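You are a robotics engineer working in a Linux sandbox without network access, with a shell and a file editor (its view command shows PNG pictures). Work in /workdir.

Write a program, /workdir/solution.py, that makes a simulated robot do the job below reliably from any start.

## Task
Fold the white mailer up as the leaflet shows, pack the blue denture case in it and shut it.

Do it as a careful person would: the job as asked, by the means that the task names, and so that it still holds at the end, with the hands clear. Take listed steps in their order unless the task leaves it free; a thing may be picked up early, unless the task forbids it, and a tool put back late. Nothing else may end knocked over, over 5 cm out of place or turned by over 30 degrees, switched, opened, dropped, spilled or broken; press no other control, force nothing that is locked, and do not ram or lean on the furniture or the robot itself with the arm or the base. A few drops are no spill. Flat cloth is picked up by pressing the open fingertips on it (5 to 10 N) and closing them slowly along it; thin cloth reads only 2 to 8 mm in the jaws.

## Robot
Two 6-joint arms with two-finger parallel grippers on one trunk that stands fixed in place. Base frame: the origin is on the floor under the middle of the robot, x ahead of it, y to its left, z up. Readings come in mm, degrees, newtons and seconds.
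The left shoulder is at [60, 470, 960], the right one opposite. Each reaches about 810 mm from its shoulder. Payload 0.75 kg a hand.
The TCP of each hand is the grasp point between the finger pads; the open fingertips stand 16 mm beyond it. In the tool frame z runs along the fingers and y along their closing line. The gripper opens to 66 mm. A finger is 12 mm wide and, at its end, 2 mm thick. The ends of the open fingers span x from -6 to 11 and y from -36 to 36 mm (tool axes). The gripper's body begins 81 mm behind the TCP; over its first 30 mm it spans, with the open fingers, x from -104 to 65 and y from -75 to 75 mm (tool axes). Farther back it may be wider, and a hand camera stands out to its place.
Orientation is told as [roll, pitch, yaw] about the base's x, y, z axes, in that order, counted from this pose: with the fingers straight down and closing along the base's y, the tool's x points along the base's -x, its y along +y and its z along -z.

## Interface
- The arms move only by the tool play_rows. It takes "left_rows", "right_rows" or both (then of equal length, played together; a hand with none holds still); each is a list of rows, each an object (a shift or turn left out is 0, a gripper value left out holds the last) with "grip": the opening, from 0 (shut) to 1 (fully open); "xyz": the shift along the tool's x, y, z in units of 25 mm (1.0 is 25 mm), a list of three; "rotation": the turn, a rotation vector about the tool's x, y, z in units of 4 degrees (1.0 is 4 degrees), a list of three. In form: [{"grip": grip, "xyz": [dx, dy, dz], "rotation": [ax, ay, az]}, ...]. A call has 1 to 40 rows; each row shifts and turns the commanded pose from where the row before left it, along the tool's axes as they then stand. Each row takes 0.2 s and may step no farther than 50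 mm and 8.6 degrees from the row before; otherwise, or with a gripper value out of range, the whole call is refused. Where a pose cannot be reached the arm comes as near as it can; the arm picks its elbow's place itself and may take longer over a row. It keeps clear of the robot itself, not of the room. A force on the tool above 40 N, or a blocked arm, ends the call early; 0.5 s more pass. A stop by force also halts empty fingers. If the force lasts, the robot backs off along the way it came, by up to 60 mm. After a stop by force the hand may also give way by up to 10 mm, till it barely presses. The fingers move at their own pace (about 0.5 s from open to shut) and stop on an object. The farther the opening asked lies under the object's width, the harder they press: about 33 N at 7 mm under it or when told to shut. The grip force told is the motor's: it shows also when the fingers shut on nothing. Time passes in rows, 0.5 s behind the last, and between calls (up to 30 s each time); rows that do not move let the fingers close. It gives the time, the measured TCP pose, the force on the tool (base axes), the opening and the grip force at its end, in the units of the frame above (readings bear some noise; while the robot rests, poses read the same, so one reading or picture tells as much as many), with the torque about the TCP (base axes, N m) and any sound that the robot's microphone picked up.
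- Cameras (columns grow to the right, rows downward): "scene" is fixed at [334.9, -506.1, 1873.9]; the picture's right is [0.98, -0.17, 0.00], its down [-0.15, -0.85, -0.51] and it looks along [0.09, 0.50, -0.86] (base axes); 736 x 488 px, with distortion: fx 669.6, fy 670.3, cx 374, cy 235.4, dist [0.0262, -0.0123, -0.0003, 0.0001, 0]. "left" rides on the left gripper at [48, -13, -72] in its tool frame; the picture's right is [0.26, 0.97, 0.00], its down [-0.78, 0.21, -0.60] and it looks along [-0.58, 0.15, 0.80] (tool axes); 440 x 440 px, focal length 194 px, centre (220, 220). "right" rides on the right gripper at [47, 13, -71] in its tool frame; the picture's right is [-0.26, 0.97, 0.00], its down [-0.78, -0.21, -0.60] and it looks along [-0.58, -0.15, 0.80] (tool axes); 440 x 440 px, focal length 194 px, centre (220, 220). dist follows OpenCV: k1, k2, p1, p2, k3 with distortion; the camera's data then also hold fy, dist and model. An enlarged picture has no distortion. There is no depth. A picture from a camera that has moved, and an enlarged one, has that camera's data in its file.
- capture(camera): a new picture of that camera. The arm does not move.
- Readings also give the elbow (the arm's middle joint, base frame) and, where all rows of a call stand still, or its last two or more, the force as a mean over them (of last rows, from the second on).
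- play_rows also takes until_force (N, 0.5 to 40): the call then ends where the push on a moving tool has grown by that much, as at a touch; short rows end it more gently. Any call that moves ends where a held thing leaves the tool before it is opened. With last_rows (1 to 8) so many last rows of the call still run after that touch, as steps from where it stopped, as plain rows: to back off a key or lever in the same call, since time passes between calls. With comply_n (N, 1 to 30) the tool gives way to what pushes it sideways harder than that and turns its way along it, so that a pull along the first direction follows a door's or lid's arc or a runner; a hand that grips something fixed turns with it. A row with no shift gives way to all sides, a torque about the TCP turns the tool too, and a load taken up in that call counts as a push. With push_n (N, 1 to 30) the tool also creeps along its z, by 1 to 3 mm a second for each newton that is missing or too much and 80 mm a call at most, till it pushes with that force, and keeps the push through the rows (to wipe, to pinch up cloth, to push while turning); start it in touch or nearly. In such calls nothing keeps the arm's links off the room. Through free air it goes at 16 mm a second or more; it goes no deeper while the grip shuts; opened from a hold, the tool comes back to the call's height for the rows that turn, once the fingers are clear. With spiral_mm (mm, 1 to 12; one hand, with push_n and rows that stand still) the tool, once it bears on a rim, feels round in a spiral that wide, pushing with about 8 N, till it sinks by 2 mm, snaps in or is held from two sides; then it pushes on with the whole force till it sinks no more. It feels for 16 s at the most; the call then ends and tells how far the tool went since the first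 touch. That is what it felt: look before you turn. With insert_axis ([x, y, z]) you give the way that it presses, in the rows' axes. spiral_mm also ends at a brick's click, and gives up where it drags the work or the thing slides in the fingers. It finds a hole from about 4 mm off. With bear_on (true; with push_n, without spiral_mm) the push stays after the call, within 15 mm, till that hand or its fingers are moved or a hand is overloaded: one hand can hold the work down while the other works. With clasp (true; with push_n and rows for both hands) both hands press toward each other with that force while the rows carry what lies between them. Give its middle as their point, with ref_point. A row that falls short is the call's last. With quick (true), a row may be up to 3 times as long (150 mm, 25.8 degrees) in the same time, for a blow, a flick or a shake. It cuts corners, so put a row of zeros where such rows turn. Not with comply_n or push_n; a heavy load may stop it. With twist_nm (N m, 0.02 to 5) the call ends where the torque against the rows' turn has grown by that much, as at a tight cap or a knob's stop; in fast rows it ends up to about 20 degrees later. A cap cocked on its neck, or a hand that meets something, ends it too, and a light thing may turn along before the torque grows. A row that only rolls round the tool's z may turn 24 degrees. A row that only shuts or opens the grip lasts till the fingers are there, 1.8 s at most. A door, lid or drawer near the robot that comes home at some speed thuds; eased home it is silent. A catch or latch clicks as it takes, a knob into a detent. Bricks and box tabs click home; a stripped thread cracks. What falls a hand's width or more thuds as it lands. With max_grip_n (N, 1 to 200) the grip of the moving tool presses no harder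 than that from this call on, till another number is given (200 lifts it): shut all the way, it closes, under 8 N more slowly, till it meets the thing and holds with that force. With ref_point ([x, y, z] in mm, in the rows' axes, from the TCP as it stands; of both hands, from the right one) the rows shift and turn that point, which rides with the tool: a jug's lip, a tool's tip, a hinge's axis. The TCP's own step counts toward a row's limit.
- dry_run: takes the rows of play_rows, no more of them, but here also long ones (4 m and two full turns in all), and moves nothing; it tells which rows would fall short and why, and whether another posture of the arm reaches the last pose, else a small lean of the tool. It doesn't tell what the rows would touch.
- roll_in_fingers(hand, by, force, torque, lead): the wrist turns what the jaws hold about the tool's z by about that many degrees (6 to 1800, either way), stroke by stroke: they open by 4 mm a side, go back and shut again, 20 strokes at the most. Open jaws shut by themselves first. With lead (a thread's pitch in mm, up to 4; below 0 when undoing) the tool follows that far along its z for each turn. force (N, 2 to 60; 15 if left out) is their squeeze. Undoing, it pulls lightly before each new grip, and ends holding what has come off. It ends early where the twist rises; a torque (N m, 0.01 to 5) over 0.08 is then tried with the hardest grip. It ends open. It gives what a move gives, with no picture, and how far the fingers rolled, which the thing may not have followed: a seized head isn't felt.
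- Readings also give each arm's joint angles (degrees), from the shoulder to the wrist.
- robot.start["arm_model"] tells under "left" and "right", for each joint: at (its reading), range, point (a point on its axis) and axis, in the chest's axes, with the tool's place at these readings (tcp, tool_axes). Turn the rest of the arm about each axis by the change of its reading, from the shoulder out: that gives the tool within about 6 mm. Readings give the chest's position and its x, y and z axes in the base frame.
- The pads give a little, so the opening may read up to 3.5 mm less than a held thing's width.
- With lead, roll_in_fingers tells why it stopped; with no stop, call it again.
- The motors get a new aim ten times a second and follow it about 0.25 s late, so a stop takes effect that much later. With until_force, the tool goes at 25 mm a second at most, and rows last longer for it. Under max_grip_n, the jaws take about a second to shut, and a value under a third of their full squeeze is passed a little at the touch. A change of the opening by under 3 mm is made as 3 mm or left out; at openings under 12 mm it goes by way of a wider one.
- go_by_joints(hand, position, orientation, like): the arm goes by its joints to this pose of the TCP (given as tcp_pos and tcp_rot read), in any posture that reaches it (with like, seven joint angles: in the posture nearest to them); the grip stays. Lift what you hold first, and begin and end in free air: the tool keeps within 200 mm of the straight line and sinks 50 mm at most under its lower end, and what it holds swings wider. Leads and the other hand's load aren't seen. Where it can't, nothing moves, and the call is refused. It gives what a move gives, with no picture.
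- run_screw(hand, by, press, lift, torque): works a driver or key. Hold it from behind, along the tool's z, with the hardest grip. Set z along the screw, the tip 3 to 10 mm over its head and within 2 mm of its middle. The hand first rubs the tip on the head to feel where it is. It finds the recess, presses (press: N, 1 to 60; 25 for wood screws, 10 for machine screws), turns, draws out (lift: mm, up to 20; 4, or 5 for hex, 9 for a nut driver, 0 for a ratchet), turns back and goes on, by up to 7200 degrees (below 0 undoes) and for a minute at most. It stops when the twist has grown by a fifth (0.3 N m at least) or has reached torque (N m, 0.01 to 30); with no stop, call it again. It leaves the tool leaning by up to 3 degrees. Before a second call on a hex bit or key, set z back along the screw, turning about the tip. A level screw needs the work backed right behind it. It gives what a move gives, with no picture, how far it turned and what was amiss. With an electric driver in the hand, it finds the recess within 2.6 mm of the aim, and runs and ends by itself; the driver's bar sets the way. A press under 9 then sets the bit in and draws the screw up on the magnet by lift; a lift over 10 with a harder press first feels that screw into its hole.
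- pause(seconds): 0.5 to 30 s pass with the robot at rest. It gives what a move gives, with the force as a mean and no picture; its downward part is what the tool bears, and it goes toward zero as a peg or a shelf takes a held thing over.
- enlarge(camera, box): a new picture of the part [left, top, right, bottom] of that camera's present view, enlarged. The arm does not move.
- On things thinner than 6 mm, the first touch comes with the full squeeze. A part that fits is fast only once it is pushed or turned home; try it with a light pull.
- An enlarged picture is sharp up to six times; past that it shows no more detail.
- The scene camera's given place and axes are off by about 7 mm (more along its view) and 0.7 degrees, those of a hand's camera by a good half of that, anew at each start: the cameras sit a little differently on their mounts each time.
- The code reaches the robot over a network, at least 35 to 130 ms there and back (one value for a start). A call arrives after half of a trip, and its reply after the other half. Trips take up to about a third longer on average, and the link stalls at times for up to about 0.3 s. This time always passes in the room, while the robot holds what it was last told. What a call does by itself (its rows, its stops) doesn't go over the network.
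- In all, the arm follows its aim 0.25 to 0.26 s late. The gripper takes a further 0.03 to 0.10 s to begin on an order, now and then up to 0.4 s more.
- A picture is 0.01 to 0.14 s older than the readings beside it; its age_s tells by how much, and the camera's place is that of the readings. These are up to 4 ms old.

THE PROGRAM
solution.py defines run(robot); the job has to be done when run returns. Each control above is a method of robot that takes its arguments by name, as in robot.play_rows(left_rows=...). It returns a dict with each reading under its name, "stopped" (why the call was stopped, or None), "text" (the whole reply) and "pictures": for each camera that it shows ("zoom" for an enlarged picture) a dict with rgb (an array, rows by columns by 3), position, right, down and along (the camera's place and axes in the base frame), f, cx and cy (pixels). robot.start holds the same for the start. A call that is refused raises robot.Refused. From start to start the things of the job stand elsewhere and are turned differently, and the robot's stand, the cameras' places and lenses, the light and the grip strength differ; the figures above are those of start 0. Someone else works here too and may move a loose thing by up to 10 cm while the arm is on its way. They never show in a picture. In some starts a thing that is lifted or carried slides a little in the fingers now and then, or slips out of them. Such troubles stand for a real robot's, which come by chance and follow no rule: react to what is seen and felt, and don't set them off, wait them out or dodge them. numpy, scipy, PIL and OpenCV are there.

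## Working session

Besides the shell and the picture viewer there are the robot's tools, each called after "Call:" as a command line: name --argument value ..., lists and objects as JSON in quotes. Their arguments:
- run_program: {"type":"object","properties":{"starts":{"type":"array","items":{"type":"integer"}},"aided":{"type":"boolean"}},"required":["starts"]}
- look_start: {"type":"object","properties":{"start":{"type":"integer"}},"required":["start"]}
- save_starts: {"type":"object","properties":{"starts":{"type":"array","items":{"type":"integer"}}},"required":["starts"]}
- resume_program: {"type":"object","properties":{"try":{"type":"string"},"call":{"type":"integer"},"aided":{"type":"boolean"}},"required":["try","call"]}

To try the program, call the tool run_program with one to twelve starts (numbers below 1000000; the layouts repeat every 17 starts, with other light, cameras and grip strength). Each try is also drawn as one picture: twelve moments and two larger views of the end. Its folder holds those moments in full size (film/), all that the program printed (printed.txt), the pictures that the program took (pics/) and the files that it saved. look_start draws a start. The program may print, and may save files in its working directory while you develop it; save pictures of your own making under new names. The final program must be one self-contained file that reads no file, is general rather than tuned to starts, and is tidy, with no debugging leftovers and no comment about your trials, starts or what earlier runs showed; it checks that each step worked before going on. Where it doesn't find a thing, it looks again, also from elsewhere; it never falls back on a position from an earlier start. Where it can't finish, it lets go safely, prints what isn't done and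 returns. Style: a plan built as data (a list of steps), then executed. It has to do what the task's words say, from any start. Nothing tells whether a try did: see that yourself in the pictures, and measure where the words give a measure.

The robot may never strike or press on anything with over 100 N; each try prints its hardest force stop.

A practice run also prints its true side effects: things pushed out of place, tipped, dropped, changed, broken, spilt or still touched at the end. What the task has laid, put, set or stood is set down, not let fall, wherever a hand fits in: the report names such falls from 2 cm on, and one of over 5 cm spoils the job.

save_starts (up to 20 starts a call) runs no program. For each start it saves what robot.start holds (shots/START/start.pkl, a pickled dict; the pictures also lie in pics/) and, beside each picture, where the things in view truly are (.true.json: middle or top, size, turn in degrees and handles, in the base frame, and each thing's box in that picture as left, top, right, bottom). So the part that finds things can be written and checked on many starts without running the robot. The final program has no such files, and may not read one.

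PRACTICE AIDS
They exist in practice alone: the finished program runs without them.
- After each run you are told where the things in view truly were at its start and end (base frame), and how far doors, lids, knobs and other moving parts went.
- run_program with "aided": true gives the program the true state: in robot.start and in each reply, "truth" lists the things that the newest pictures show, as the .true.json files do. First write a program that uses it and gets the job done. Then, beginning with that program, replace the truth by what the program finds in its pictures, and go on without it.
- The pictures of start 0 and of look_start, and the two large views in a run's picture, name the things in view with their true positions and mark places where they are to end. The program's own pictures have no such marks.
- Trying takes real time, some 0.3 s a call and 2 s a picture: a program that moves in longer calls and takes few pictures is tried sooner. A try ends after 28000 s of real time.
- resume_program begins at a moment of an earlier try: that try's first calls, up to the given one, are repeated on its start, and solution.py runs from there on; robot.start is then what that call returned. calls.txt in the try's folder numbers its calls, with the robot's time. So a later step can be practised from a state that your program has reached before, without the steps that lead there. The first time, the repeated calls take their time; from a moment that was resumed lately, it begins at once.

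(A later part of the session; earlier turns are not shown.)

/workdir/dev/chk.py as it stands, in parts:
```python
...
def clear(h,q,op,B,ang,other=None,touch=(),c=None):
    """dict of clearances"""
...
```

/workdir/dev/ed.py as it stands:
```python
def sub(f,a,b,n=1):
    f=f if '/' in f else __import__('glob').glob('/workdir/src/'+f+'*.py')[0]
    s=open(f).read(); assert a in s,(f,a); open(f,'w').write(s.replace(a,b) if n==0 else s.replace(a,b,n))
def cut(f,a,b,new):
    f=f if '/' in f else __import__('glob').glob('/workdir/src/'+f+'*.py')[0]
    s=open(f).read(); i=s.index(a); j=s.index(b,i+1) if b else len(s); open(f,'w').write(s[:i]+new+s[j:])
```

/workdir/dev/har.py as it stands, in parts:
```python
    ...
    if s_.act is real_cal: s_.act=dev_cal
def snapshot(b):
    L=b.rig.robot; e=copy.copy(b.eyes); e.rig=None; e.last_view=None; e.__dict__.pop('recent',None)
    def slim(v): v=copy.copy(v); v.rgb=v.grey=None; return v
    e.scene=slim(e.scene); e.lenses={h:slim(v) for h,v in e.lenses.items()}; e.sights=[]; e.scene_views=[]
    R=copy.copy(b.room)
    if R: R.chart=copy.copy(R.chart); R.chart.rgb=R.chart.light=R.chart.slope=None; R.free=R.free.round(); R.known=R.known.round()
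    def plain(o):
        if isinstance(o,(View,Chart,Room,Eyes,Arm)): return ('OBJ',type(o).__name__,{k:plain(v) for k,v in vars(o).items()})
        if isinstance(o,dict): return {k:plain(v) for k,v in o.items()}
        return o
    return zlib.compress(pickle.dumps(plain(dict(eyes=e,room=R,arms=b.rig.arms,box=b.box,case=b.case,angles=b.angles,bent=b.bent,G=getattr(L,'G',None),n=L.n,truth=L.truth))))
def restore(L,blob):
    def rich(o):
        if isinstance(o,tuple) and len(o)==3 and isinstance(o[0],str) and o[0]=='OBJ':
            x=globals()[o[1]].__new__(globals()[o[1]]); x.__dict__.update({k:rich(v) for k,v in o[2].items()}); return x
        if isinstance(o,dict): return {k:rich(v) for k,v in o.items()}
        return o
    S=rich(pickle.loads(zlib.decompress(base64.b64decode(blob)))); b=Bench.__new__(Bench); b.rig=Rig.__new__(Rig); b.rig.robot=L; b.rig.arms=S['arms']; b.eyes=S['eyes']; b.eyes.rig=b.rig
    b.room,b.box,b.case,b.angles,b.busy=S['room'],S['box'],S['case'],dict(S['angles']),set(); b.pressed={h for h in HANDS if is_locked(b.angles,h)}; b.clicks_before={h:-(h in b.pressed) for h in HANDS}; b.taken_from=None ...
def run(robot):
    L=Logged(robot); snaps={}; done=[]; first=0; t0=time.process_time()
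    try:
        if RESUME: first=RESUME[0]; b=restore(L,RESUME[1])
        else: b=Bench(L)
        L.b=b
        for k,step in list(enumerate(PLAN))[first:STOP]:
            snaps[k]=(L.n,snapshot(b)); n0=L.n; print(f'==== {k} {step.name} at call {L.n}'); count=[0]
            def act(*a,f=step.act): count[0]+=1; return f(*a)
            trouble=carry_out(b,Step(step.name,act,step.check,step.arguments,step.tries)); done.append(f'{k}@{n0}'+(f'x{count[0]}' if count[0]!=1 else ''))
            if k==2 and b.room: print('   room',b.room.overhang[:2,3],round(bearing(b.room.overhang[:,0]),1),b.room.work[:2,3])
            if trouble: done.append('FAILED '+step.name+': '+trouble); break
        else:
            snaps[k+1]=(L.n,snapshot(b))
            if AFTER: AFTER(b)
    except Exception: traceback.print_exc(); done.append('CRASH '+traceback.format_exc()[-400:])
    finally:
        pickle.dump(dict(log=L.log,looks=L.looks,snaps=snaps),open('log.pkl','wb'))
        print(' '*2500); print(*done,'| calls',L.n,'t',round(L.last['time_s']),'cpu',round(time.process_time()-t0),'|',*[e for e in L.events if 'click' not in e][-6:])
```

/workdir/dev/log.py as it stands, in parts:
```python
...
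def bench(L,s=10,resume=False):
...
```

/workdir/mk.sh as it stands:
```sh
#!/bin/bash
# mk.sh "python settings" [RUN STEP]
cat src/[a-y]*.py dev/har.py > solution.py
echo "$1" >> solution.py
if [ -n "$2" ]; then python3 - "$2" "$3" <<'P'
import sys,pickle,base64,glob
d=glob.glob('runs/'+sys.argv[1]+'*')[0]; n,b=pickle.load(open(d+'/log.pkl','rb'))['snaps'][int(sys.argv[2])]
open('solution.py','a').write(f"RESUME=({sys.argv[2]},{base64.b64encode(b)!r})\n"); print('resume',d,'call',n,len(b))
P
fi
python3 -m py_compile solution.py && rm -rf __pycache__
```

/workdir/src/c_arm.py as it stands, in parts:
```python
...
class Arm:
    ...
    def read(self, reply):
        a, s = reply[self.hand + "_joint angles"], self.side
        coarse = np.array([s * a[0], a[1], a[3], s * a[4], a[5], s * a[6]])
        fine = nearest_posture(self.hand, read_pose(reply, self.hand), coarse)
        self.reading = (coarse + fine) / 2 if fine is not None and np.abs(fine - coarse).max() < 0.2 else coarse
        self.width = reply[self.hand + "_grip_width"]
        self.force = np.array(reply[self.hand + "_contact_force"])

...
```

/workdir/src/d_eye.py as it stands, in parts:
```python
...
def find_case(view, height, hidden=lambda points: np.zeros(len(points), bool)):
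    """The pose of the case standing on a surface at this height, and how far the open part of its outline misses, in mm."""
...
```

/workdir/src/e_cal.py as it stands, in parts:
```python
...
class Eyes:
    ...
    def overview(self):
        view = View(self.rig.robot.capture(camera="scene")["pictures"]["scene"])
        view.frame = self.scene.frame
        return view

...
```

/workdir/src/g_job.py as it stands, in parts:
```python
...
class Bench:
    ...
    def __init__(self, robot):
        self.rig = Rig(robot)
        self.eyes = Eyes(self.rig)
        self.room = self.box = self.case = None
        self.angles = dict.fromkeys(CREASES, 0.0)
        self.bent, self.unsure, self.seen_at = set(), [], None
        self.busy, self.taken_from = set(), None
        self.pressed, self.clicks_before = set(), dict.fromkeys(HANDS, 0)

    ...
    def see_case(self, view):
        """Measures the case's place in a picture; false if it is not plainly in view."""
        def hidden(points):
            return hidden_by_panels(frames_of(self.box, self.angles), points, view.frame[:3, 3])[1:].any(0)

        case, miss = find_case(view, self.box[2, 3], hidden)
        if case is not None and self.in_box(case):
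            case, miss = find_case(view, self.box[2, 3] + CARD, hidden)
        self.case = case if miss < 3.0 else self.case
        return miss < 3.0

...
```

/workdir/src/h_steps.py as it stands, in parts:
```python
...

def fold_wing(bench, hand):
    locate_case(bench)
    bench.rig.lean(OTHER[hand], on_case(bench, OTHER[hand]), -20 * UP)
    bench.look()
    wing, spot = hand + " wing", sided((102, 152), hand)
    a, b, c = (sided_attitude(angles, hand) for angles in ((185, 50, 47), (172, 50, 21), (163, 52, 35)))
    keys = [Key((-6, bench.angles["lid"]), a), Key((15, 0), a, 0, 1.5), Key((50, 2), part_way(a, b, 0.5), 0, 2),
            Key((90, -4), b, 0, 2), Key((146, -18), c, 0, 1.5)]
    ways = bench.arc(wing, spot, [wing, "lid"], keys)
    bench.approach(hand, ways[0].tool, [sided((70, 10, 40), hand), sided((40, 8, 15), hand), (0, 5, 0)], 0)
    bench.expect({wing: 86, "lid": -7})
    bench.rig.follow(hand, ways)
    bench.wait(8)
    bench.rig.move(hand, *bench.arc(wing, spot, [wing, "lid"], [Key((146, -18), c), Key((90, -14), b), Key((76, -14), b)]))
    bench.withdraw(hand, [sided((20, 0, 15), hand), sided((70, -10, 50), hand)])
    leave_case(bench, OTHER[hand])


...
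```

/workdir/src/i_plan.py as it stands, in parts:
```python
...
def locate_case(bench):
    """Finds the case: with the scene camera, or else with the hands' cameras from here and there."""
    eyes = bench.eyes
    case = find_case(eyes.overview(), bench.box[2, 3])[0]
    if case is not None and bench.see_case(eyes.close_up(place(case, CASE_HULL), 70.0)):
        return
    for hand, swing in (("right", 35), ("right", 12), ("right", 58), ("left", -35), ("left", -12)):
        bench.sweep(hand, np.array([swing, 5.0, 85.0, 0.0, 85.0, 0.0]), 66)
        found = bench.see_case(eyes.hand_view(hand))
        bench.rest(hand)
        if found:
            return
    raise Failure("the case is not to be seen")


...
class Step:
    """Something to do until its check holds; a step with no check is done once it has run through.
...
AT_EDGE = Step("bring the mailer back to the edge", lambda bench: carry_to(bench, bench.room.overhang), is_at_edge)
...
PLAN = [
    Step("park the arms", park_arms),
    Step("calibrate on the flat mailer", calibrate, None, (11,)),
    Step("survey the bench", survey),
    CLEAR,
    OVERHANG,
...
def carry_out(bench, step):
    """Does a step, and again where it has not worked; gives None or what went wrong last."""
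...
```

```bash
cd /workdir; python3 - <<'P'
exec(open('dev/ed.py').read())
sub('i_','''    eyes = bench.eyes
    case = find_case(eyes.overview()''','''    eyes = bench.eyes
    if bench.case_seen_at == bench.rig.calls:
        return
    case = find_case(eyes.overview()''')
sub('g_','''        self.case = case if miss < 3.0 else self.case
''','''        if miss < 3.0:
            self.case, self.case_seen_at = case, self.rig.calls
''')
sub('g_','''        self.bent, self.unsure, self.seen_at = set(), [], None
''','''        self.bent, self.unsure = set(), []
        self.seen_at = self.case_seen_at = None
''')
sub('h_','''def fold_wing(bench, hand):
    locate_case(bench)
''','''def fold_wing(bench, hand):
''')
sub('dev/har.py','b.seen_at=None;','b.seen_at=b.case_seen_at=None;')
sub('dev/har.py','''            snaps[k]=(L.n,snapshot(b)); n0=L.n; print(f'==== {k} {step.name} at call {L.n}'); count=[0]
            def act(*a,f=step.act): count[0]+=1; return f(*a)
            trouble=carry_out(b,Step(step.name,act,step.check,step.arguments,step.tries)); done.append(f'{k}@{n0}'+(f'x{count[0]}' if count[0]!=1 else ''))
''','''            snaps[k]=(L.n,snapshot(b)); n0=L.n; print(f'==== {k} {step.name} at call {L.n}'); ACTS.clear()
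            trouble=carry_out(b,step); done.append(f'{k}@{n0}'+('' if ACTS==[k] else '('+','.join(map(str,ACTS))+')'))
''')
sub('dev/har.py','''def snapshot(b):''','''ACTS=[]
def _wrap(step,tag):
    f=step.act
    def act(*a): ACTS.append(tag); print('  -- act',tag,step.name); return f(*a)
    step.act=act
for k_,s_ in enumerate(PLAN): _wrap(s_,k_)
_wrap(AT_EDGE,'E')
def snapshot(b):''')
P
./mk.sh "USE_TRUTH=False"; cat src/e_cal.py src/e_ashape.py
```

```text
# ---------------------------------------------------------------- calibrating arms and cameras on the flat blank

BENCH_HEIGHT = 740.0  # a first guess only; the cameras measure it
MIDDLE = np.array([388.0, 52.0])  # where both hands work well
OFFSET_SPREAD = np.array([1.0, 0.6, 0.6, 2.2, 2.0, 2.5])
MOUNT_SPREAD = np.array([3.0, 3.0, 4.0, 0.45, 0.45, 0.45])
SCENE_SPREAD = np.array([6.0, 6.0, 10.0, 0.6, 0.6, 0.6])
SIGHT_NOISE = np.array([0.5, 0.5, 0.5, 0.2, 0.2, 0.2])
MARKS = np.array([(x, y, CARD) for x in (-150.0, 150.0) for y in (-80.0, 200.0)])


def rough_turn(view, blank):
    """The turn of a hand's camera that best lays the blank's outline on the bright edges of its picture."""
    light = cv2.GaussianBlur(np.log(view.grey + 0.3 * np.percentile(view.grey, 95)), (0, 0), 2.5)
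    slope = np.stack(np.gradient(light)[::-1], -1)
    slope = slope / (np.linalg.norm(slope, axis=2, keepdims=True) + 0.01)
    points, outward = place(blank, RIM[::2]), RIM_OUT[::2] @ blank[:3, :3].T
    normals = edge_normals(view, points, np.cross(UP, outward), outward)[1]

    def score(angles):
        pixels = view.pixels(points, view.frame @ pose(from_rotation_vector(angles)))
        return -((sample(slope, pixels) * normals).sum(1) * view.shows(pixels)).sum()

    steps = np.arange(-9.0, 9.1, 1.0)
    return pose(from_rotation_vector(max(((a, b, c) for a in steps for b in steps for c in steps[::3]), key=score)))


@dataclass
class Sight:
    """A hand's picture of the flat blank, and where the blank lay in it, in the camera's frame."""
    hand: str
    reading: np.ndarray
    view: View
    lie: int
    blank: np.ndarray = None


class Eyes:
    """The cameras, with what has been learnt of their true places."""

    def __init__(self, rig):
        self.rig = rig
        start = rig.robot.start["pictures"]
        self.scene = View(start["scene"])
        self.lenses = {hand: View(start[hand]) for hand in HANDS}
        self.told_mounts = {hand: inverse(arm.tool) @ self.lenses[hand].told for hand, arm in rig.arms.items()}
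        self.mounts = dict(self.told_mounts)
        self.lies, self.sights, self.scene_views = [], [], []

    def overview(self):
        view = View(self.rig.robot.capture(camera="scene")["pictures"]["scene"])
        view.frame = self.scene.frame
        return view

    def close_up(self, points, margin=25.0):
        """An enlarged picture of the scene round some points."""
        scale = self.scene.focal[0] / np.linalg.norm(points.mean(0) - self.scene.frame[:3, 3])
        pixels, size = self.scene.pixels(points), self.scene.size
        low, high = pixels.min(0) - margin * scale, pixels.max(0) + margin * scale
        half = size / 2 * np.clip(((high - low) / size).max(), 1 / 6, 1.0)
        middle = np.clip((low + high) / 2, half, size - half)
        box = [int(v) for v in (*np.ceil(middle - half), *np.floor(middle + half))]
        view = View(self.rig.robot.enlarge(camera="scene", box=box)["pictures"]["zoom"])
        view.frame = self.relaid(view)
        return view

    def track(self, box, angles, creases):
        """The mailer's place and creases as the scene camera shows them; if it is not near by, it is sought farther off."""
        def near(at):
            likeness = Likeness(self.close_up(box_points(at, angles), 45.0))
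            first = likeness.fit(at, angles, creases)
            if first[2] > 0.4:
                return first
            return max(first, likeness.fit(*first[:2], ["back", "lid", *creases]), key=lambda f: f[2])

        fit = near(box)
        if fit[2] < 0.36:
            wide = Likeness(self.close_up(box_points(box, angles), 140.0))
            fit = max(fit, near(wide.fit(box, angles, creases, 125.0, 45.0, 5.0)[0]), key=lambda f: f[2])
        if fit[2] < 0.25:
            raise Failure("the mailer is not to be seen")
        return fit

    def hand_view(self, hand):
        view = View(self.rig.robot.capture(camera=hand)["pictures"][hand])
        view.frame = self.rig.arms[hand].tool @ self.mounts[hand]
        return view

    def hidden_share(self, hand, q, height):
        """How much of an arm stands between the scene camera and the middle of the bench."""
        below = self.scene.on_plane(self.scene.pixels(np.vstack(arm_points(hand, q))), height)
        return np.clip(1.5 - np.linalg.norm(below[:, :2] - MIDDLE - (60.0, -20.0), axis=1) / 320.0, 0.0, 1.0).mean()

    def viewpoints(self, hand, blank, count, seed):
        """Postures over the work, as unlike as can be, from which the hand's camera sees much of the blank."""
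        chance, lens, height = np.random.default_rng(seed), self.lenses[hand], blank[2, 3]
        middle, rim, found = np.r_[(blank[:2, 3] + MIDDLE) / 2, height], place(blank, RIM[::4]), []
        for _ in range(2500):
            spot = middle + chance.uniform((-80, -100, 95), (60, 80, 135))
            heading = bearing(spot - SHOULDER[hand]) + chance.uniform(-55, 55)
            tool = pose(attitude(heading, chance.uniform(5, 58), chance.uniform(-180, 180)), spot)
            q = easy_posture(hand, tool, 15.0)
            if q is not None and room(hand, q, height + 60) > 14:
                pixels = lens.pixels(rim, tool @ self.mounts[hand])
                found.append(((lens.shows(pixels, 15) & lens.unhidden(pixels)).mean(), q))
        found = np.array([q for _, q in sorted(found, key=lambda f: -f[0])[:max(40, len(found) // 4)]])
        weights, chosen = np.array([2.0, 1.0, 1.0, 0.8, 1.0, 0.5]), [found[0]]
        while len(chosen) < count:
            apart = np.linalg.norm((found[:, None] - np.array(chosen)) * weights, axis=2).min(1)
            chosen.append(found[apart.argmax()])
        return sorted(chosen, key=lambda q: q[5])

    def measure(self, sight):
        """Finds the blank in a hand's picture, starting from where it is expected."""
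        view, lie = sight.view, self.lies[sight.lie]
        view.frame = forward(sight.hand, sight.reading + self.rig.arms[sight.hand].offsets) @ self.mounts[sight.hand]
        view.frame = view.frame @ rough_turn(view, lie)
        x, good, shown = fit_blank(view, lambda p: lie @ nudge_of(p), [20, 20, 20, 6, 6, 6], (12, 8, 5, 4, 3, 2, 2))
        sight.blank = inverse(view.frame) @ lie @ nudge_of(x) if good > max(130, 0.75 * shown) else None

    def adjust(self):
        """Fits joint offsets, camera mounts and the blank's places to all sights; gives the typical miss in mm."""
        sights, first = [s for s in self.sights if s.blank is not None], self.lies
        spread = np.r_[OFFSET_SPREAD, MOUNT_SPREAD, OFFSET_SPREAD, MOUNT_SPREAD, 20.0, [15.0, 15.0, 2.0] * len(first)]

        def unpack(z):
            x = z * spread
            offsets = dict(zip(HANDS, (x[:6], x[12:18])))
            mounts = {hand: self.told_mounts[hand] @ nudge_of(x[k:k + 6]) for hand, k in zip(HANDS, (6, 18))}
            lift = pose(position=x[24] * UP)
            return offsets, mounts, [lift @ slid(lie, p) for lie, p in zip(first, x[25:].reshape(-1, 3))]

        def misses(z):
            offsets, mounts, lies = unpack(z)
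            rows = []
            for s in sights:
                seen = lies[s.lie] @ inverse(s.blank) @ inverse(mounts[s.hand])
                step = inverse(forward(s.hand, s.reading + offsets[s.hand])) @ seen
                rows.append(np.r_[step[:3, 3], rotation_vector(step[:3, :3])])
            return np.array(rows)

        def costs(z):
            scaled = misses(z) / SIGHT_NOISE
            return np.r_[(scaled / (1 + (scaled ** 2).sum(1, keepdims=True) / 25) ** 0.25).ravel(), z]

        z = least_squares(costs, np.zeros(len(spread)), diff_step=1e-4, max_nfev=25).x
        offsets, self.mounts, self.lies = unpack(z)
        for hand, arm in self.rig.arms.items():
            arm.correct(offsets[hand])
        return np.median(np.linalg.norm(misses(z)[:, :3], axis=1))

    def place_scene(self):
        """Corrects the scene camera's place so that the blank, wherever it was seen, comes to lie where it truly lay."""
        def costs(z):
            frame = self.scene.told @ nudge_of(z * SCENE_SPREAD)
            return np.r_[np.ravel([view.pixels(place(lie, MARKS), frame @ inverse(self.scene.told) @ view.told) - pixels
                                   for (view, pixels), lie in zip(self.scene_views, self.lies)]) / 0.4, z]

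        self.scene.frame = self.scene.told @ nudge_of(least_squares(costs, np.zeros(6), diff_step=1e-4).x * SCENE_SPREAD)

    def find_blank(self):
        """Finds the flat blank with the scene camera; gives the number of the place where it lies."""
        height = self.lies[-1][2, 3] if self.lies else BENCH_HEIGHT
        rough = search_blank(self.overview(), height)[0]
        view = self.close_up(place(rough, RIM))
        blank = rough @ level(*fit_blank(view, lambda p: rough @ level(*p), [10, 10, 20, 3], (12, 8, 5, 3, 2))[0])
        x, good, shown = fit_blank(view, lambda p: blank @ nudge_of(p), [5, 5, 5, 1, 1, 1], (3, 2))
        if good < max(200, 0.5 * shown):
            raise Failure("the flat mailer is not to be seen")
        seen = place(blank @ nudge_of(x), MARKS)
        if not self.lies or np.abs(self.scene_views[-1][0].pixels(seen, self.relaid(self.scene_views[-1][0]))
                                   - self.scene_views[-1][1]).max() > 2.5:
            self.lies = self.lies + [level(*blank[:2, 3], self.lies[0][2, 3] if self.lies else blank[2, 3], bearing(blank[:, 0]))]
            self.scene_views.append((view, view.pixels(seen)))
        return len(self.lies) - 1

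    def relaid(self, view):
        """The true frame of a picture of the scene camera."""
        return self.scene.frame @ inverse(self.scene.told) @ view.told


# ---------------------------------------------------------------- the mailer in any state of folding

NAMES = list(PANELS)
PARENT = np.array([NAMES.index(panel[0] or "floor") for panel in PANELS.values()])


def edge_table():
    """Points on the cut edges, and on both faces of each crease: panel, point, outward normal, and face (0 if cut)."""
    panel, points, normals, cut = OUTLINE
    pivots, aways = (np.array([p[k] for p in PANELS.values()], float)[panel] for k in (1, 2))
    hinge = ~cut & (panel > 0) & (np.abs(((points - pivots) * aways).sum(1)) < 0.1)
    rows = [np.c_[panel, points, normals, np.full(len(panel), face)][chosen]
            for face, chosen in ((0, cut), (1, hinge), (-1, hinge))]
    return np.vstack(rows)


def panel_map():
    """For each square millimetre of the flat blank, the panel that it belongs to."""
    cells = np.stack(np.meshgrid(np.arange(-200, 201.0), np.arange(-110, 261.0), indexing="ij"), -1)
    owner = np.full(cells.shape[:2], -1)
    for k, panel in enumerate(PANELS.values()):
        owner[inside_outline(panel[3], cells.reshape(-1, 2) + 0.01).reshape(owner.shape)] = k
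    return owner


EDGES, PANEL_MAP = edge_table(), panel_map()
LOCKED = (89.5, 94.0, 85.0)
SIDE_CURLS = [LOCKED] + [(outer, *curl) for outer in range(0, 90, 6)
                         for curl in ((3, 3), (20, 8), (45, 10), (45, 35), (45, 62), (60, 72))]


def side_creases(hand):
    return [f"{hand} {part}" for part in ("outer", "top", "inner")]


def is_locked(angles, hand):
    outer, top, inner = (angles[name] for name in side_creases(hand))
    return outer > 80 and top + inner > 160


def with_locks(angles):
    """A rolled side wall fixes its own creases, those of its ears and of the walls that they hang on."""
    held = {}
    for hand in HANDS:
        if is_locked(angles, hand):
            held.update(zip(side_creases(hand), LOCKED))
            held.update(dict.fromkeys(("front", "back", f"{hand} front ear", f"{hand} back ear"), 89.2))
    return {**angles, **held}, held


def moved_by(crease):
    """The numbers of the panels that swing about a crease."""
    return [NAMES.index(crease)] + [k for name in CREASES if PANELS[name][0] == crease for k in moved_by(name)]


def frames_of(box, angles):
    return box @ np.array(list(panel_frames(angles).values()))


def hidden_by_panels(frames, points, eye):
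    """For each panel and each point, whether the panel stands between the point and the eye."""
    local = (points - frames[:, None, :3, 3]) @ frames[:, :3, :3]
    ray = (eye - frames[:, None, :3, 3]) @ frames[:, :3, :3] - local
    share = (CARD / 2 - local[..., 2]) / (ray[..., 2] + 1e-9)
    cells = np.clip(local[..., :2] + share[..., None] * ray[..., :2] + (200.5, 110.5), 0, (400, 370)).astype(int)
    return (share > 0.001) & (PANEL_MAP[cells[..., 0], cells[..., 1]] == np.arange(len(frames))[:, None])


class Outlook:
    """The edges of the mailer that a camera would see, were it to stand so."""

    def __init__(self, view, box, angles, edges=EDGES):
        frames, eye = frames_of(box, angles), view.frame[:3, 3]
        panel, face = edges[:, 0].astype(int), edges[:, 5]
        eyes = ((eye - frames[:, None, :3, 3]) @ frames[:, :3, :3])[:, 0]
        facing, bend = np.sign(eyes[:, 2] - CARD / 2), np.array([angles.get(name, 0.0) for name in NAMES])[panel]
        side = np.where(face == 0, facing[panel], face)
        half = np.radians(bend / 2) * np.abs(face)
        flat = np.c_[edges[:, 1:3] - (side * np.sin(half) * CARD / 2)[:, None] * edges[:, 3:5],
                     CARD / 2 * (1 + side * np.cos(half))]
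        self.panel, self.flat = panel, flat
        points = self.points(frames)
        hidden = hidden_by_panels(frames, points, eye)
        hidden[panel, np.arange(len(panel))] = False
        hidden[np.where(face == 0, panel, PARENT[panel]), np.arange(len(panel))] = False
        seen = ~hidden.any(0) & ((face == 0) | (np.abs(bend) > 25) & ((facing[panel] == face) | (facing[PARENT[panel]] == face)))
        self.panel, self.flat, self.cut, points = panel[seen], flat[seen], face[seen] == 0, points[seen]
        axes, normal = frames[self.panel, :3, :3], edges[seen, 3:5]
        outward, through = (axes[..., :2] @ normal[..., None])[..., 0], -CARD * side[seen, None] * axes[..., 2]
        striped = self.cut & (((eye - points) * outward).sum(1) > 0)
        along = np.cross(axes[..., 2], outward)
        self.pixels, self.normals = edge_normals(view, points, along, outward + striped[:, None] * through)
        self.stripe = striped * ((view.pixels(points + through) - self.pixels) * self.normals).sum(1)
        slant_ = np.linalg.norm(np.cross(along, (eye - points) / np.linalg.norm(eye - points, axis=1, keepdims=True)), axis=1)
        self.weight = slant_ * np.where(self.cut, 1.0, 0.5)

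    def points(self, frames):
        return (frames[self.panel, :3, :3] @ self.flat[..., None])[..., 0] + frames[self.panel, :3, 3]


class Likeness:
    """How well a picture of the scene bears out one state of the mailer or another."""

    def __init__(self, view):
        self.view = view
        self.scale = view.focal[0] / 1300.0
        rgb = cv2.GaussianBlur(view.rgb, (0, 0), 0.7)
        white = np.percentile(view.grey, 95)
        light = np.log(rgb + 0.1 * white)
        self.layers = np.dstack([light[..., 2], light[..., 0], cv2.GaussianBlur(light[..., 0] - light[..., 2], (0, 0), 1.0)])
        size = int(5 * self.scale) * 2 + 1
        disc = cv2.getStructuringElement(cv2.MORPH_ELLIPSE, (size, size))
        dark = (view.grey < 0.27 * white).astype(np.uint8)
        dark = cv2.morphologyEx(cv2.morphologyEx(dark, cv2.MORPH_OPEN, disc), cv2.MORPH_CLOSE, disc, iterations=2)
        self.clear = 1.0 - cv2.dilate(dark, np.ones((3, 3), np.uint8)).astype(np.float32)

    def strengths(self, outlook, offsets):
        """How plainly an edge shows at each of some offsets from each of the outlook's points, and their weights."""
        def across(shift):
            return sample(self.layers, outlook.pixels[:, None] + (offsets + shift)[..., None] * outlook.normals[:, None])

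        step, middle = across(-1.0) - across(1.0), outlook.stripe[:, None] / 2
        striped = outlook.stripe[:, None] > 1.2
        brown = across(middle)[..., 2] - (across(-2.5)[..., 2] + across(2 * middle + 2.5)[..., 2]) / 2
        plain = np.where(outlook.cut[:, None], np.maximum(step[..., 1], -0.6 * step[..., 1]), np.abs(step[..., 1])) / 0.08
        strength = np.where(striped, 0.5 * np.clip(step[..., 0] / 0.2, 0, 3) + 0.6 * np.clip(brown / 0.06, 0, 2), plain)
        inside = outlook.pixels - 2 * outlook.normals
        return strength, outlook.weight * self.view.shows(outlook.pixels) * sample(self.clear, inside), striped[:, 0]

    def score(self, box, angles, slack=1.0, edges=EDGES):
        """The length of edge that shows where it should, less what is missing; and the whole length in view."""
        offsets = np.arange(-2 * slack, 2 * slack + 0.1, 1.0)
        strength, weight, striped = self.strengths(Outlook(self.view, box, angles, edges), offsets)
        found = (np.minimum(strength, 1.0) * np.exp(-0.5 * (offsets / (1.5 * slack)) ** 2)).max(1)
        weight = weight * (1 + striped)
        return weight @ (found - 0.4), weight.sum()

    def refine(self, box, angles, reaches):
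        """Fits the mailer's place and creases to the edges near by."""
        def state(x):
            return slid(box, x[:3]), {name: angles[name] + change for name, change in zip(CREASES, x[3:])}

        angles, held = with_locks(angles)
        spread = np.r_[4.0, 4.0, 2.0, [0.3 if name in held else 3.0 for name in CREASES]]
        x = np.zeros(len(spread))
        for reach in reaches:
            outlook, offsets = Outlook(self.view, *state(x)), np.arange(-reach - 1, reach + 1.01, 0.5)
            strength, weight, _ = self.strengths(outlook, offsets)
            shift, height = nearest_peak(strength, offsets, 1.0, reach)
            goal = (outlook.pixels * outlook.normals).sum(1) + shift
            x, _ = fit_lines(lambda p: (self.view.pixels(outlook.points(frames_of(*state(p)))) * outlook.normals).sum(1) - goal,
                             x, spread, weight * np.clip(height, 0, 1) * (height > 0.3), max(0.7, reach / 4))
        return state(x)

    def places(self, box, angles, far, turned, step):
        """The likeliest places of the mailer within some distance and turn, by the run of the picture's lines."""
        down, right = np.gradient(cv2.GaussianBlur(self.layers[..., 0], (0, 0), 1.2))
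        lines = (right + 1j * down) ** 2 / (right ** 2 + down ** 2 + 0.0004) * self.clear
        lines = cv2.GaussianBlur(np.dstack([lines.real, lines.imag]).astype(np.float32), (0, 0), 0.5 * step * self.scale)
        shifts = np.stack(np.meshgrid(*[np.arange(-far, far + 0.1, step)] * 2), -1).reshape(-1, 2)
        found = []
        for yaw in np.arange(-turned, turned + 0.1, 0.6 * step):
            at = slid(box, (0, 0, yaw))
            outlook = Outlook(self.view, at, angles, EDGES[::4])
            points, run = outlook.points(frames_of(at, angles)), (outlook.normals @ (1, 1j)) ** 2
            moves = np.array([self.view.pixels(points + way) - outlook.pixels for way in box[:3, :2].T])
            seen = sample(lines, outlook.pixels + np.tensordot(shifts, moves, 1))
            score = (seen[..., 0] * run.real + seen[..., 1] * run.imag) @ outlook.weight
            found += [(score[k], *shifts[k], yaw) for k in np.argsort(-score)[:12]]
        chosen = []
        for _, *x in sorted(found, reverse=True):
            if all(np.abs(np.subtract(x, other)).max() > 1.5 * step for other in chosen):
                chosen.append(x)
        return [slid(box, x) for x in chosen[:4]]

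    def scan(self, box, angles, name, wide):
        """The likeliest angle of one crease, or the likeliest curl of a whole side wall."""
        step = {"back": 1.5, "lid": 1.5}.get(name, 3.0)
        changes = np.arange(-30.0, 125.0, step) - angles[name] if wide else np.arange(-5, 6) * step
        options = [{name: angles[name] + change} for change in changes]
        if wide and name.endswith("outer"):
            creases = [NAMES[k] for k in moved_by(name)]
            options = [dict(zip(creases, curl)) for curl in SIDE_CURLS + [[angles[crease] for crease in creases]]]
        edges = EDGES[np.isin(EDGES[:, 0], moved_by(name))][::2]
        return {**angles, **max(options, key=lambda option: self.score(box, {**angles, **option}, 1.5, edges)[0]
                                - (0.02 if wide else 0.2) * abs(option[name] - angles[name]))}

    def polish(self, box, angles, creases=()):
        """Searches near by, one thing at a time, and some creases over their whole range; gives the score too."""
        for _ in range(2):
            for name in dict.fromkeys((*creases, "front", "back", "lid")):
                if name.endswith("outer") or name not in with_locks(angles)[1]:
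                    angles = self.scan(box, angles, name, name in creases)
            for way in np.diag([1.0, 1.0, 0.4]):
                box = max((slid(box, far * way) for far in np.arange(-5.0, 5.1, 1.0)),
                          key=lambda at: self.score(at, angles, 1.0, EDGES[::2])[0])
            box, angles = self.refine(box, angles, (2, 2))
        return (*self.score(box, angles), box, angles)

    def fit(self, box, angles, creases, far=12.0, turned=6.0, step=2.5):
        """The state that fits best, and a measure of how much of it shows."""
        fits = [self.refine(at, angles, (4, 2)) for at in self.places(box, angles, far, turned, step)]
        fits = sorted(fits, key=lambda fit: -self.score(*fit)[0])[:2]
        fits = [(*self.polish(*fit, wide), wide) for fit in fits for wide in {(), tuple(creases)}]
        score, length, box, angles, _ = max(fits, key=lambda fit: fit[0] - 6 * bool(fit[4]))
        return box, angles, score / (length + 60)
```

Call:
run_program --starts '[8,12,14,3]' --aided true

```text
start 8: the program ran to its end; ended at 1239 s after 709 calls; force stops 0; side effects: none; picture: runs/060_start8/film.png
truly, at the start (base frame, mm): white mailer middle [426.0, 296.0, 741.0], turned -164.0 degrees; blue denture case middle [492.0, -30.0, 754.0], turned 38.0 degrees; white mailer inside top [427.0, 292.0, 743.0], turned -164.0 degrees; white mailer right front ear middle [311.0, 342.0, 741.0], turned to -0.0 degrees (shut 90.0, open 0.0); white mailer right outer wall middle [325.0, 267.0, 741.0], turned to -0.0 degrees (shut 90.0, open 0.0); white mailer right wall top middle [296.0, 258.0, 741.0], turned to -0.0 degrees (shut 90.0, open 0.0); white mailer right inner wall middle [268.0, 250.0, 741.0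], turned to -0.0 degrees (shut 90.0, open 0.0); white mailer front wall middle [404.0, 370.0, 741.0], turned to 0.0 degrees (shut 90.0, open 0.0); white mailer right back ear middle [353.0, 195.0, 741.0], turned to 0.0 degrees (shut 90.0, open 0.0); white mailer back wall middle [447.0, 221.0, 741.0], turned to -0.0 degrees (shut 90.0, open 0.0); white mailer right lid wing middle [386.0, 123.0, 741.0], turned to 0.0 degrees (shut 90.0, open 0.0); white mailer left front ear middle [498.0, 396.0, 741.0], turned to -0.0 degrees (shut 90.0, open 0.0); white mailer left outer wall middle [526.0, 325.0, 741.0], turned to -0.0 degrees (shut 90.0, open 0.0); white mailer tuck flap middle [489.0, 78.0, 741.0], turned to -0.0 degrees (shut 90.0, open 0.0); white mailer lid middle [468.0, 147.0, 741.0], turned to -0.0 degrees (shut 90.0, open 0.0); white mailer left back ear middle [540.0, 249.0, 741.0], turned to 0.0 degrees (shut 90.0, open 0.0)
truly, at the end (base frame, mm): white mailer middle [394.0, 67.0, 741.0], turned -79.0 degrees; blue denture case middle [395.0, 77.0, 757.0], turned 9.0 degrees; white mailer left wall top middle [380.0, 141.0, 794.0], turned to 94.2 degrees (shut 90.0, open 0.0); white mailer left outer wall middle [379.0, 144.0, 768.0], turned to 89.5 degrees (shut 90.0, open 0.0); white mailer left lid wing middle [382.0, 132.0, 773.0], turned to 91.2 degrees (shut 90.0, open 0.0); white mailer left front ear middle [351.0, 135.0, 767.0], turned to 89.4 degrees (shut 90.0, open 0.0); white mailer left inner wall middle [380.0, 137.0, 768.0], turned to 85.0 degrees (shut 90.0, open 0.0); white mailer lid middle [395.0, 67.0, 792.0], turned to 91.5 degrees (shut 90.0, open 0.0); white mailer front wall middle [343.0, 57.0, 768.0], turned to 89.3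 degrees (shut 90.0, open 0.0); white mailer tuck flap middle [346.0, 57.0, 767.0], turned to 88.0 degrees (shut 90.0, open 0.0); white mailer back wall middle [444.0, 77.0, 768.0], turned to 91.1 degrees (shut 90.0, open 0.0); leaflet middle [679.0, 456.0, 873.0], turned -49.0 degrees; white mailer right wall top middle [408.0, -7.0, 794.0], turned to 94.1 degrees (shut 90.0, open 0.0)
truly, parts that move: white mailer right front ear turns from 90 (shut) to 0 (open) degrees: -0 at the start, -0 to 156 on the way, 89.5 at the end; white mailer right outer wall turns from 90 (shut) to 0 (open) degrees: -0 at the start, -0 to 90.5 on the way, 89.5 at the end; white mailer right wall top turns from 90 (shut) to 0 (open) degrees: -0 at the start, -0.2 to 98.2 on the way, 94.1 at the end; white mailer right inner wall turns from 90 (shut) to 0 (open) degrees: -0 at the start, -0 to 110.4 on the way, 85.1 at the end; white mailer front wall turns from 90 (shut) to 0 (open) degrees: 0 at the start, 0 to 134 on the way, 89.3 at the end; white mailer right back ear turns from 90 (shut) to 0 (open) degrees: 0 at the start, -6 to 147.9 on the way, 89.4 at the end; white mailer back wall turns from 90 (shut) to 0 (open) degrees: -0 at the start, -0 to 138.7 on the way, 91.1 at the end; white mailer right lid wing turns from 90 (shut) to 0 (open) degrees: 0 at the start, 0 to 154.5 on the way, 91.8 at the end
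                                                                                                                                                                                                                                                                                                                                                                                                                                                                                                                                                                                                                                                                                                                                                                                                                                                                                                                                                                                                                                                                                                                                                                                                                                                                                                                                                                                                                                                                                                                                                                                                                                                                                                                                                                                                                                                                                                                                                                                                                                                                                                                                                                                                                                                                                                                                                                                                                             
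0@0 1@2 2@57 3@60 4@77(4,4,4,4) 5@171 6@204 7@230 8@262 9@284 10@297 11@349 12@401 13@455 14@506 15@546 16@567 17@590(9,17) 18@640 19@674 | calls 709 t 1238 cpu 75 |

start 12: the program ran to its end; ended at 986 s after 553 calls; force stops 0; side effects: none; picture: runs/060_start12/film.png
truly, at the start (base frame, mm): white mailer middle [328.0, 250.0, 741.0], turned -57.0 degrees; blue denture case middle [528.0, 101.0, 754.0], turned 94.0 degrees; white mailer inside top [331.0, 252.0, 743.0], turned -57.0 degrees; white mailer left back ear middle [339.0, 373.0, 741.0], turned to 0.0 degrees (shut 90.0, open 0.0); white mailer left lid wing middle [411.0, 407.0, 741.0], turned to 0.0 degrees (shut 90.0, open 0.0); white mailer left inner wall middle [238.0, 387.0, 741.0], turned to -0.0 degrees (shut 90.0, open 0.0); white mailer left wall top middle [254.0, 363.0, 741.0], turned to -0.0 degrees (shut 90.0, open 0.0); white mailer left outer wall middle [270.0, 338.0, 741.0], turned to -0.0 degrees (shut 90.0, open 0.0); white mailer lid middle [457.0, 335.0, 741.0], turned to -0.0 degrees (shut 90.0, open 0.0); white mailer back wall middle [393.0, 293.0, 741.0], turned to -0.0 degrees (shut 90.0, open 0.0); white mailer left front ear middle [211.0, 290.0, 741.0], turned to -0.0 degrees (shut 90.0, open 0.0); white mailer tuck flap middle [518.0, 374.0, 741.0], turned to -0.0 degrees (shut 90.0, open 0.0); leaflet middle [640.0, 445.0, 873.0], turned -46.0 degrees; white mailer front wall middle [263.0, 208.0, 741.0], turned to 0.0 degrees (shut 90.0, open 0.0); white mailer right lid wing middle [505.0, 263.0, 741.0], turned to 0.0 degrees (shut 90.0, open 0.0); white mailer right back ear middle [445.0, 211.0, 741.0], turned to 0.0 degrees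 (shut 90.0, open 0.0)
truly, at the end (base frame, mm): white mailer middle [399.0, 50.0, 742.0], turned -77.0 degrees; blue denture case middle [593.0, -3.0, 754.0], turned 110.0 degrees; white mailer inside top [403.0, 51.0, 743.0], turned -77.0 degrees; white mailer left lid wing middle [438.0, 147.0, 845.0], turned to 3.0 degrees (shut 90.0, open 0.0); white mailer tuck flap middle [449.0, 61.0, 906.0], turned to 65.7 degrees (shut 90.0, open 0.0); white mailer left wall top middle [382.0, 123.0, 794.0], turned to 95.0 degrees (shut 90.0, open 0.0); white mailer left outer wall middle [381.0, 126.0, 768.0], turned to 89.5 degrees (shut 90.0, open 0.0); white mailer left inner wall middle [383.0, 119.0, 768.0], turned to 84.2 degrees (shut 90.0, open 0.0); white mailer left front ear middle [353.0, 116.0, 767.0], turned to 89.4 degrees (shut 90.0, open 0.0); white mailer lid middle [459.0, 64.0, 844.0], turned to -9.3 degrees (shut 90.0, open 0.0); leaflet middle [640.0, 445.0, 873.0], turned -46.0 degrees; white mailer back wall middle [450.0, 62.0, 768.0], turned to 89.4 degrees (shut 90.0, open 0.0); white mailer right lid wing middle [479.0, -20.0, 844.0], turned to 0.0 degrees (shut 90.0, open 0.0); white mailer front wall middle [349.0, 38.0, 768.0], turned to 89.4 degrees (shut 90.0, open 0.0); white mailer right wall top middle [417.0, -24.0, 794.0], turned to 94.4 degrees (shut 90.0, open 0.0); white mailer right front ear middle [388.0, -30.0, 767.0], turned to 89.4 degrees (shut 90.0, open 0.0)
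truly, parts that move: white mailer left back ear turns from 90 (shut) to 0 (open) degrees: 0 at the start, -6.9 to 147.9 on the way, 89.4 at the end; white mailer left lid wing turns from 90 (shut) to 0 (open) degrees: 0 at the start, 0 to 14.1 on the way, 3 at the end; white mailer left inner wall turns from 90 (shut) to 0 (open) degrees: -0 at the start, -0 to 111.3 on the way, 84.2 at the end; white mailer left wall top turns from 90 (shut) to 0 (open) degrees: -0 at the start, -0 to 95.2 on the way, 95 at the end; white mailer left outer wall turns from 90 (shut) to 0 (open) degrees: -0 at the start, -0 to 90.6 on the way, 89.5 at the end; white mailer lid turns from 90 (shut) to 0 (open) degrees: -0 at the start, -21.1 to 13.3 on the way, -9.3 at the end; white mailer back wall turns from 90 (shut) to 0 (open) degrees: -0 at the start, -0 to 134.2 on the way, 89.4 at the end; white mailer left front ear turns from 90 (shut) to 0 (open) degrees: -0 at the start, -10.9 to 154.6 on the way, 89.4 at the end
                                                                                                                                                                                                                                                                                                                                                                                                                                                                                                                                                                                                                                                                                                                                                                                                                                                                                                                                                                                                                                                                                                                                                                                                                                                                                                                                                                                                                              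                                                                                                                                                                                                                                                                                                                                                                                                                                                                                                                                                                                                                                                                                                                                                                                                                                                                                                                                      
0@0 1@2 2@55 3@58(3,3,3,3) 4@90(4,4) 5@136 6@170 7@196 8@231 9@256 10@269 11@319 12@369 13@426 14@473 15@511(15,15,15,15,15,15,15,15) FAILED pack the case: the case cannot be brought within reach | calls 553 t 985 cpu 85 |

start 14: the program ran to its end; ended at 1242 s after 694 calls; force stops 0; side effects: none; picture: runs/060_start14/film.png
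truly, at the start (base frame, mm): white mailer middle [363.0, 140.0, 741.0], turned -51.0 degrees; blue denture case middle [557.0, -19.0, 754.0], turned 30.0 degrees; white mailer inside top [366.0, 143.0, 743.0], turned -51.0 degrees; white mailer left back ear middle [362.0, 264.0, 741.0], turned to 0.0 degrees (shut 90.0, open 0.0); white mailer left lid wing middle [430.0, 304.0, 741.0], turned to 0.0 degrees (shut 90.0, open 0.0); white mailer back wall middle [424.0, 189.0, 741.0], turned to -0.0 degrees (shut 90.0, open 0.0); white mailer lid middle [483.0, 237.0, 741.0], turned to -0.0 degrees (shut 90.0, open 0.0); white mailer left outer wall middle [297.0, 222.0, 741.0], turned to -0.0 degrees (shut 90.0, open 0.0); white mailer left wall top middle [278.0, 246.0, 741.0], turned to -0.0 degrees (shut 90.0, open 0.0); white mailer right front ear middle [363.0, 16.0, 741.0], turned to -0.0 degrees (shut 90.0, open 0.0); white mailer tuck flap middle [540.0, 282.0, 741.0], turned to -0.0 degrees (shut 90.0, open 0.0); white mailer left inner wall middle [260.0, 268.0, 741.0], turned to -0.0 degrees (shut 90.0, open 0.0); white mailer right lid wing middle [538.0, 170.0, 741.0], turned to 0.0 degrees (shut 90.0, open 0.0); white mailer right back ear middle [483.0, 112.0, 741.0], turned to 0.0 degrees (shut 90.0, open 0.0); white mailer right wall top middle [447.0, 35.0, 741.0], turned to -0.0 degrees (shut 90.0, open 0.0); white mailer right inner wall middle [465.0, 12.0, 741.0], turned to -0.0 degrees (shut 90.0, open 0.0)
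truly, at the end (base frame, mm): white mailer middle [395.0, 53.0, 741.0], turned -79.0 degrees; white mailer inside top [399.0, 53.0, 743.0], turned -79.0 degrees; leaflet middle [634.0, 446.0, 873.0], turned -39.0 degrees; white mailer left wall top middle [380.0, 127.0, 794.0], turned to 92.7 degrees (shut 90.0, open 0.0); white mailer left outer wall middle [380.0, 130.0, 768.0], turned to 89.5 degrees (shut 90.0, open 0.0); white mailer left inner wall middle [381.0, 123.0, 768.0], turned to 86.6 degrees (shut 90.0, open 0.0); white mailer left lid wing middle [383.0, 118.0, 773.0], turned to 90.9 degrees (shut 90.0, open 0.0); white mailer left front ear middle [352.0, 121.0, 767.0], turned to 89.4 degrees (shut 90.0, open 0.0); white mailer right wall top middle [409.0, -21.0, 794.0], turned to 93.8 degrees (shut 90.0, open 0.0); white mailer right front ear middle [380.0, -27.0, 767.0], turned to 89.6 degrees (shut 90.0, open 0.0); white mailer right outer wall middle [409.0, -24.0, 768.0], turned to 89.5 degrees (shut 90.0, open 0.0)
truly, parts that move: white mailer left back ear turns from 90 (shut) to 0 (open) degrees: 0 at the start, -6.9 to 147.1 on the way, 89.4 at the end; white mailer left lid wing turns from 90 (shut) to 0 (open) degrees: 0 at the start, 0 to 153.3 on the way, 90.9 at the end; white mailer back wall turns from 90 (shut) to 0 (open) degrees: -0 at the start, -0 to 139.5 on the way, 91.1 at the end; white mailer lid turns from 90 (shut) to 0 (open) degrees: -0 at the start, -22.6 to 91.5 on the way, 91.5 at the end; white mailer left outer wall turns from 90 (shut) to 0 (open) degrees: -0 at the start, -0 to 90.5 on the way, 89.5 at the end; white mailer left wall top turns from 90 (shut) to 0 (open) degrees: -0 at the start, -0 to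 95.2 on the way, 92.7 at the end; white mailer right front ear turns from 90 (shut) to 0 (open) degrees: -0 at the start, -0 to 155.8 on the way, 89.6 at the end; white mailer tuck flap turns from 90 (shut) to 0 (open) degrees: -0 at the start, -0 to 122.4 on the way, 88 at the end
                                                                                                                                                                                                                                                                                                                                                                                                                                                                                                                                                                                                                                                                                                                                                                                                                                                                                                                                                                                                                                                                                                                                                                                                                                                                                                                                                                                                                                                                                                                                                                                                                                                                                                                                                                                                                                                                                                                                                                                                                                                                                                                                                                                                    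                                                                                                                                                                                                                   
0@0 1@2 2@55 3@58 4@72(4,4) 5@112 6@147 7@172 8@203 9@225 10@238 11@289 12@340 13@396 14@444 15@483(15,15) 16@530 17@551(9,16,17) 18@619 19@657 | calls 694 t 1242 cpu 86 |

start 3: the program ran to its end; ended at 1122 s after 652 calls; force stops 0; side effects: none; picture: runs/060_start3/film.png
truly, at the start (base frame, mm): white mailer middle [413.0, 114.0, 741.0], turned -28.0 degrees; blue denture case middle [603.0, -99.0, 754.0], turned -124.0 degrees; white mailer inside top [415.0, 118.0, 743.0], turned -28.0 degrees; white mailer front wall middle [377.0, 46.0, 741.0], turned to 0.0 degrees (shut 90.0, open 0.0); white mailer right front ear middle [464.0, 1.0, 741.0], turned to -0.0 degrees (shut 90.0, open 0.0); white mailer left front ear middle [292.0, 92.0, 741.0], turned to -0.0 degrees (shut 90.0, open 0.0); white mailer left back ear middle [363.0, 227.0, 741.0], turned to 0.0 degrees (shut 90.0, open 0.0); white mailer left lid wing middle [409.0, 292.0, 741.0], turned to 0.0 degrees (shut 90.0, open 0.0); white mailer back wall middle [450.0, 184.0, 741.0], turned to -0.0 degrees (shut 90.0, open 0.0); white mailer left outer wall middle [320.0, 163.0, 741.0], turned to -0.0 degrees (shut 90.0, open 0.0); white mailer left wall top middle [294.0, 177.0, 741.0], turned to -0.0 degrees (shut 90.0, open 0.0); white mailer lid middle [485.0, 251.0, 741.0], turned to -0.0 degrees (shut 90.0, open 0.0); white mailer right outer wall middle [506.0, 66.0, 741.0], turned to -0.0 degrees (shut 90.0, open 0.0); white mailer left inner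 wall middle [268.0, 191.0, 741.0], turned to -0.0 degrees (shut 90.0, open 0.0); white mailer right wall top middle [533.0, 52.0, 741.0], turned to -0.0 degrees (shut 90.0, open 0.0); white mailer right inner wall middle [558.0, 38.0, 741.0], turned to -0.0 degrees (shut 90.0, open 0.0)
truly, at the end (base frame, mm): white mailer middle [392.0, 68.0, 741.0], turned -78.0 degrees; blue denture case middle [395.0, 68.0, 757.0], turned 7.0 degrees; white mailer inside top [396.0, 69.0, 743.0], turned -78.0 degrees; white mailer left wall top middle [377.0, 142.0, 794.0], turned to 93.3 degrees (shut 90.0, open 0.0); white mailer left outer wall middle [376.0, 145.0, 768.0], turned to 89.5 degrees (shut 90.0, open 0.0); white mailer left lid wing middle [379.0, 134.0, 773.0], turned to 89.9 degrees (shut 90.0, open 0.0); white mailer left front ear middle [348.0, 135.0, 767.0], turned to 89.4 degrees (shut 90.0, open 0.0); white mailer left inner wall middle [378.0, 138.0, 768.0], turned to 86.0 degrees (shut 90.0, open 0.0); white mailer lid middle [393.0, 68.0, 792.0], turned to 91.4 degrees (shut 90.0, open 0.0); white mailer front wall middle [342.0, 57.0, 768.0], turned to 89.3 degrees (shut 90.0, open 0.0); white mailer tuck flap middle [345.0, 58.0, 767.0], turned to 88.1 degrees (shut 90.0, open 0.0); white mailer back wall middle [442.0, 79.0, 768.0], turned to 91.1 degrees (shut 90.0, open 0.0); leaflet middle [675.0, 400.0, 873.0], turned -40.0 degrees; white mailer right wall top middle [408.0, -6.0, 794.0], turned to 94.1 degrees (shut 90.0, open 0.0); white mailer right front ear middle [379.0, -12.0, 767.0], turned to 89.6 degrees (shut 90.0, open 0.0)
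truly, parts that move: white mailer front wall turns from 90 (shut) to 0 (open) degrees: 0 at the start, 0 to 136.8 on the way, 89.3 at the end; white mailer right front ear turns from 90 (shut) to 0 (open) degrees: -0 at the start, -4.5 to 156.8 on the way, 89.6 at the end; white mailer left front ear turns from 90 (shut) to 0 (open) degrees: -0 at the start, -4.5 to 157.3 on the way, 89.4 at the end; white mailer left back ear turns from 90 (shut) to 0 (open) degrees: 0 at the start, -7.4 to 149.2 on the way, 89.4 at the end; white mailer left lid wing turns from 90 (shut) to 0 (open) degrees: 0 at the start, 0 to 151.6 on the way, 89.9 at the end; white mailer back wall turns from 90 (shut) to 0 (open) degrees: -0 at the start, -0 to 139.8 on the way, 91.1 at the end; white mailer left outer wall turns from 90 (shut) to 0 (open) degrees: -0 at the start, -0 to 90.7 on the way, 89.5 at the end; white mailer left wall top turns from 90 (shut) to 0 (open) degrees: -0 at the start, -0 to 94.5 on the way, 93.3 at the end
                                                                                                                                                                                                                                                                                                                                                                                                                                                                                                                                                                                                                                                                                                                                                                                                                                                                                                                                                                                                                                                                                                                                                                                                                                                                                                                                                                                                                    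                                                                                                                                                                                                                                                                                                                                                                                                                                                                                                                                                                                                                                                                                                                                                                                                                                                                                                                                                                                                   
0@0 1@2 2@56 3@59() 4@60 5@78 6@110 7@137 8@171 9@194 10@206 11@254 12@305 13@363 14@413 15@454(15,15) 16@491 17@511(9,17) 18@563(16,18) 19@615 | calls 652 t 1122 cpu 70 |
```

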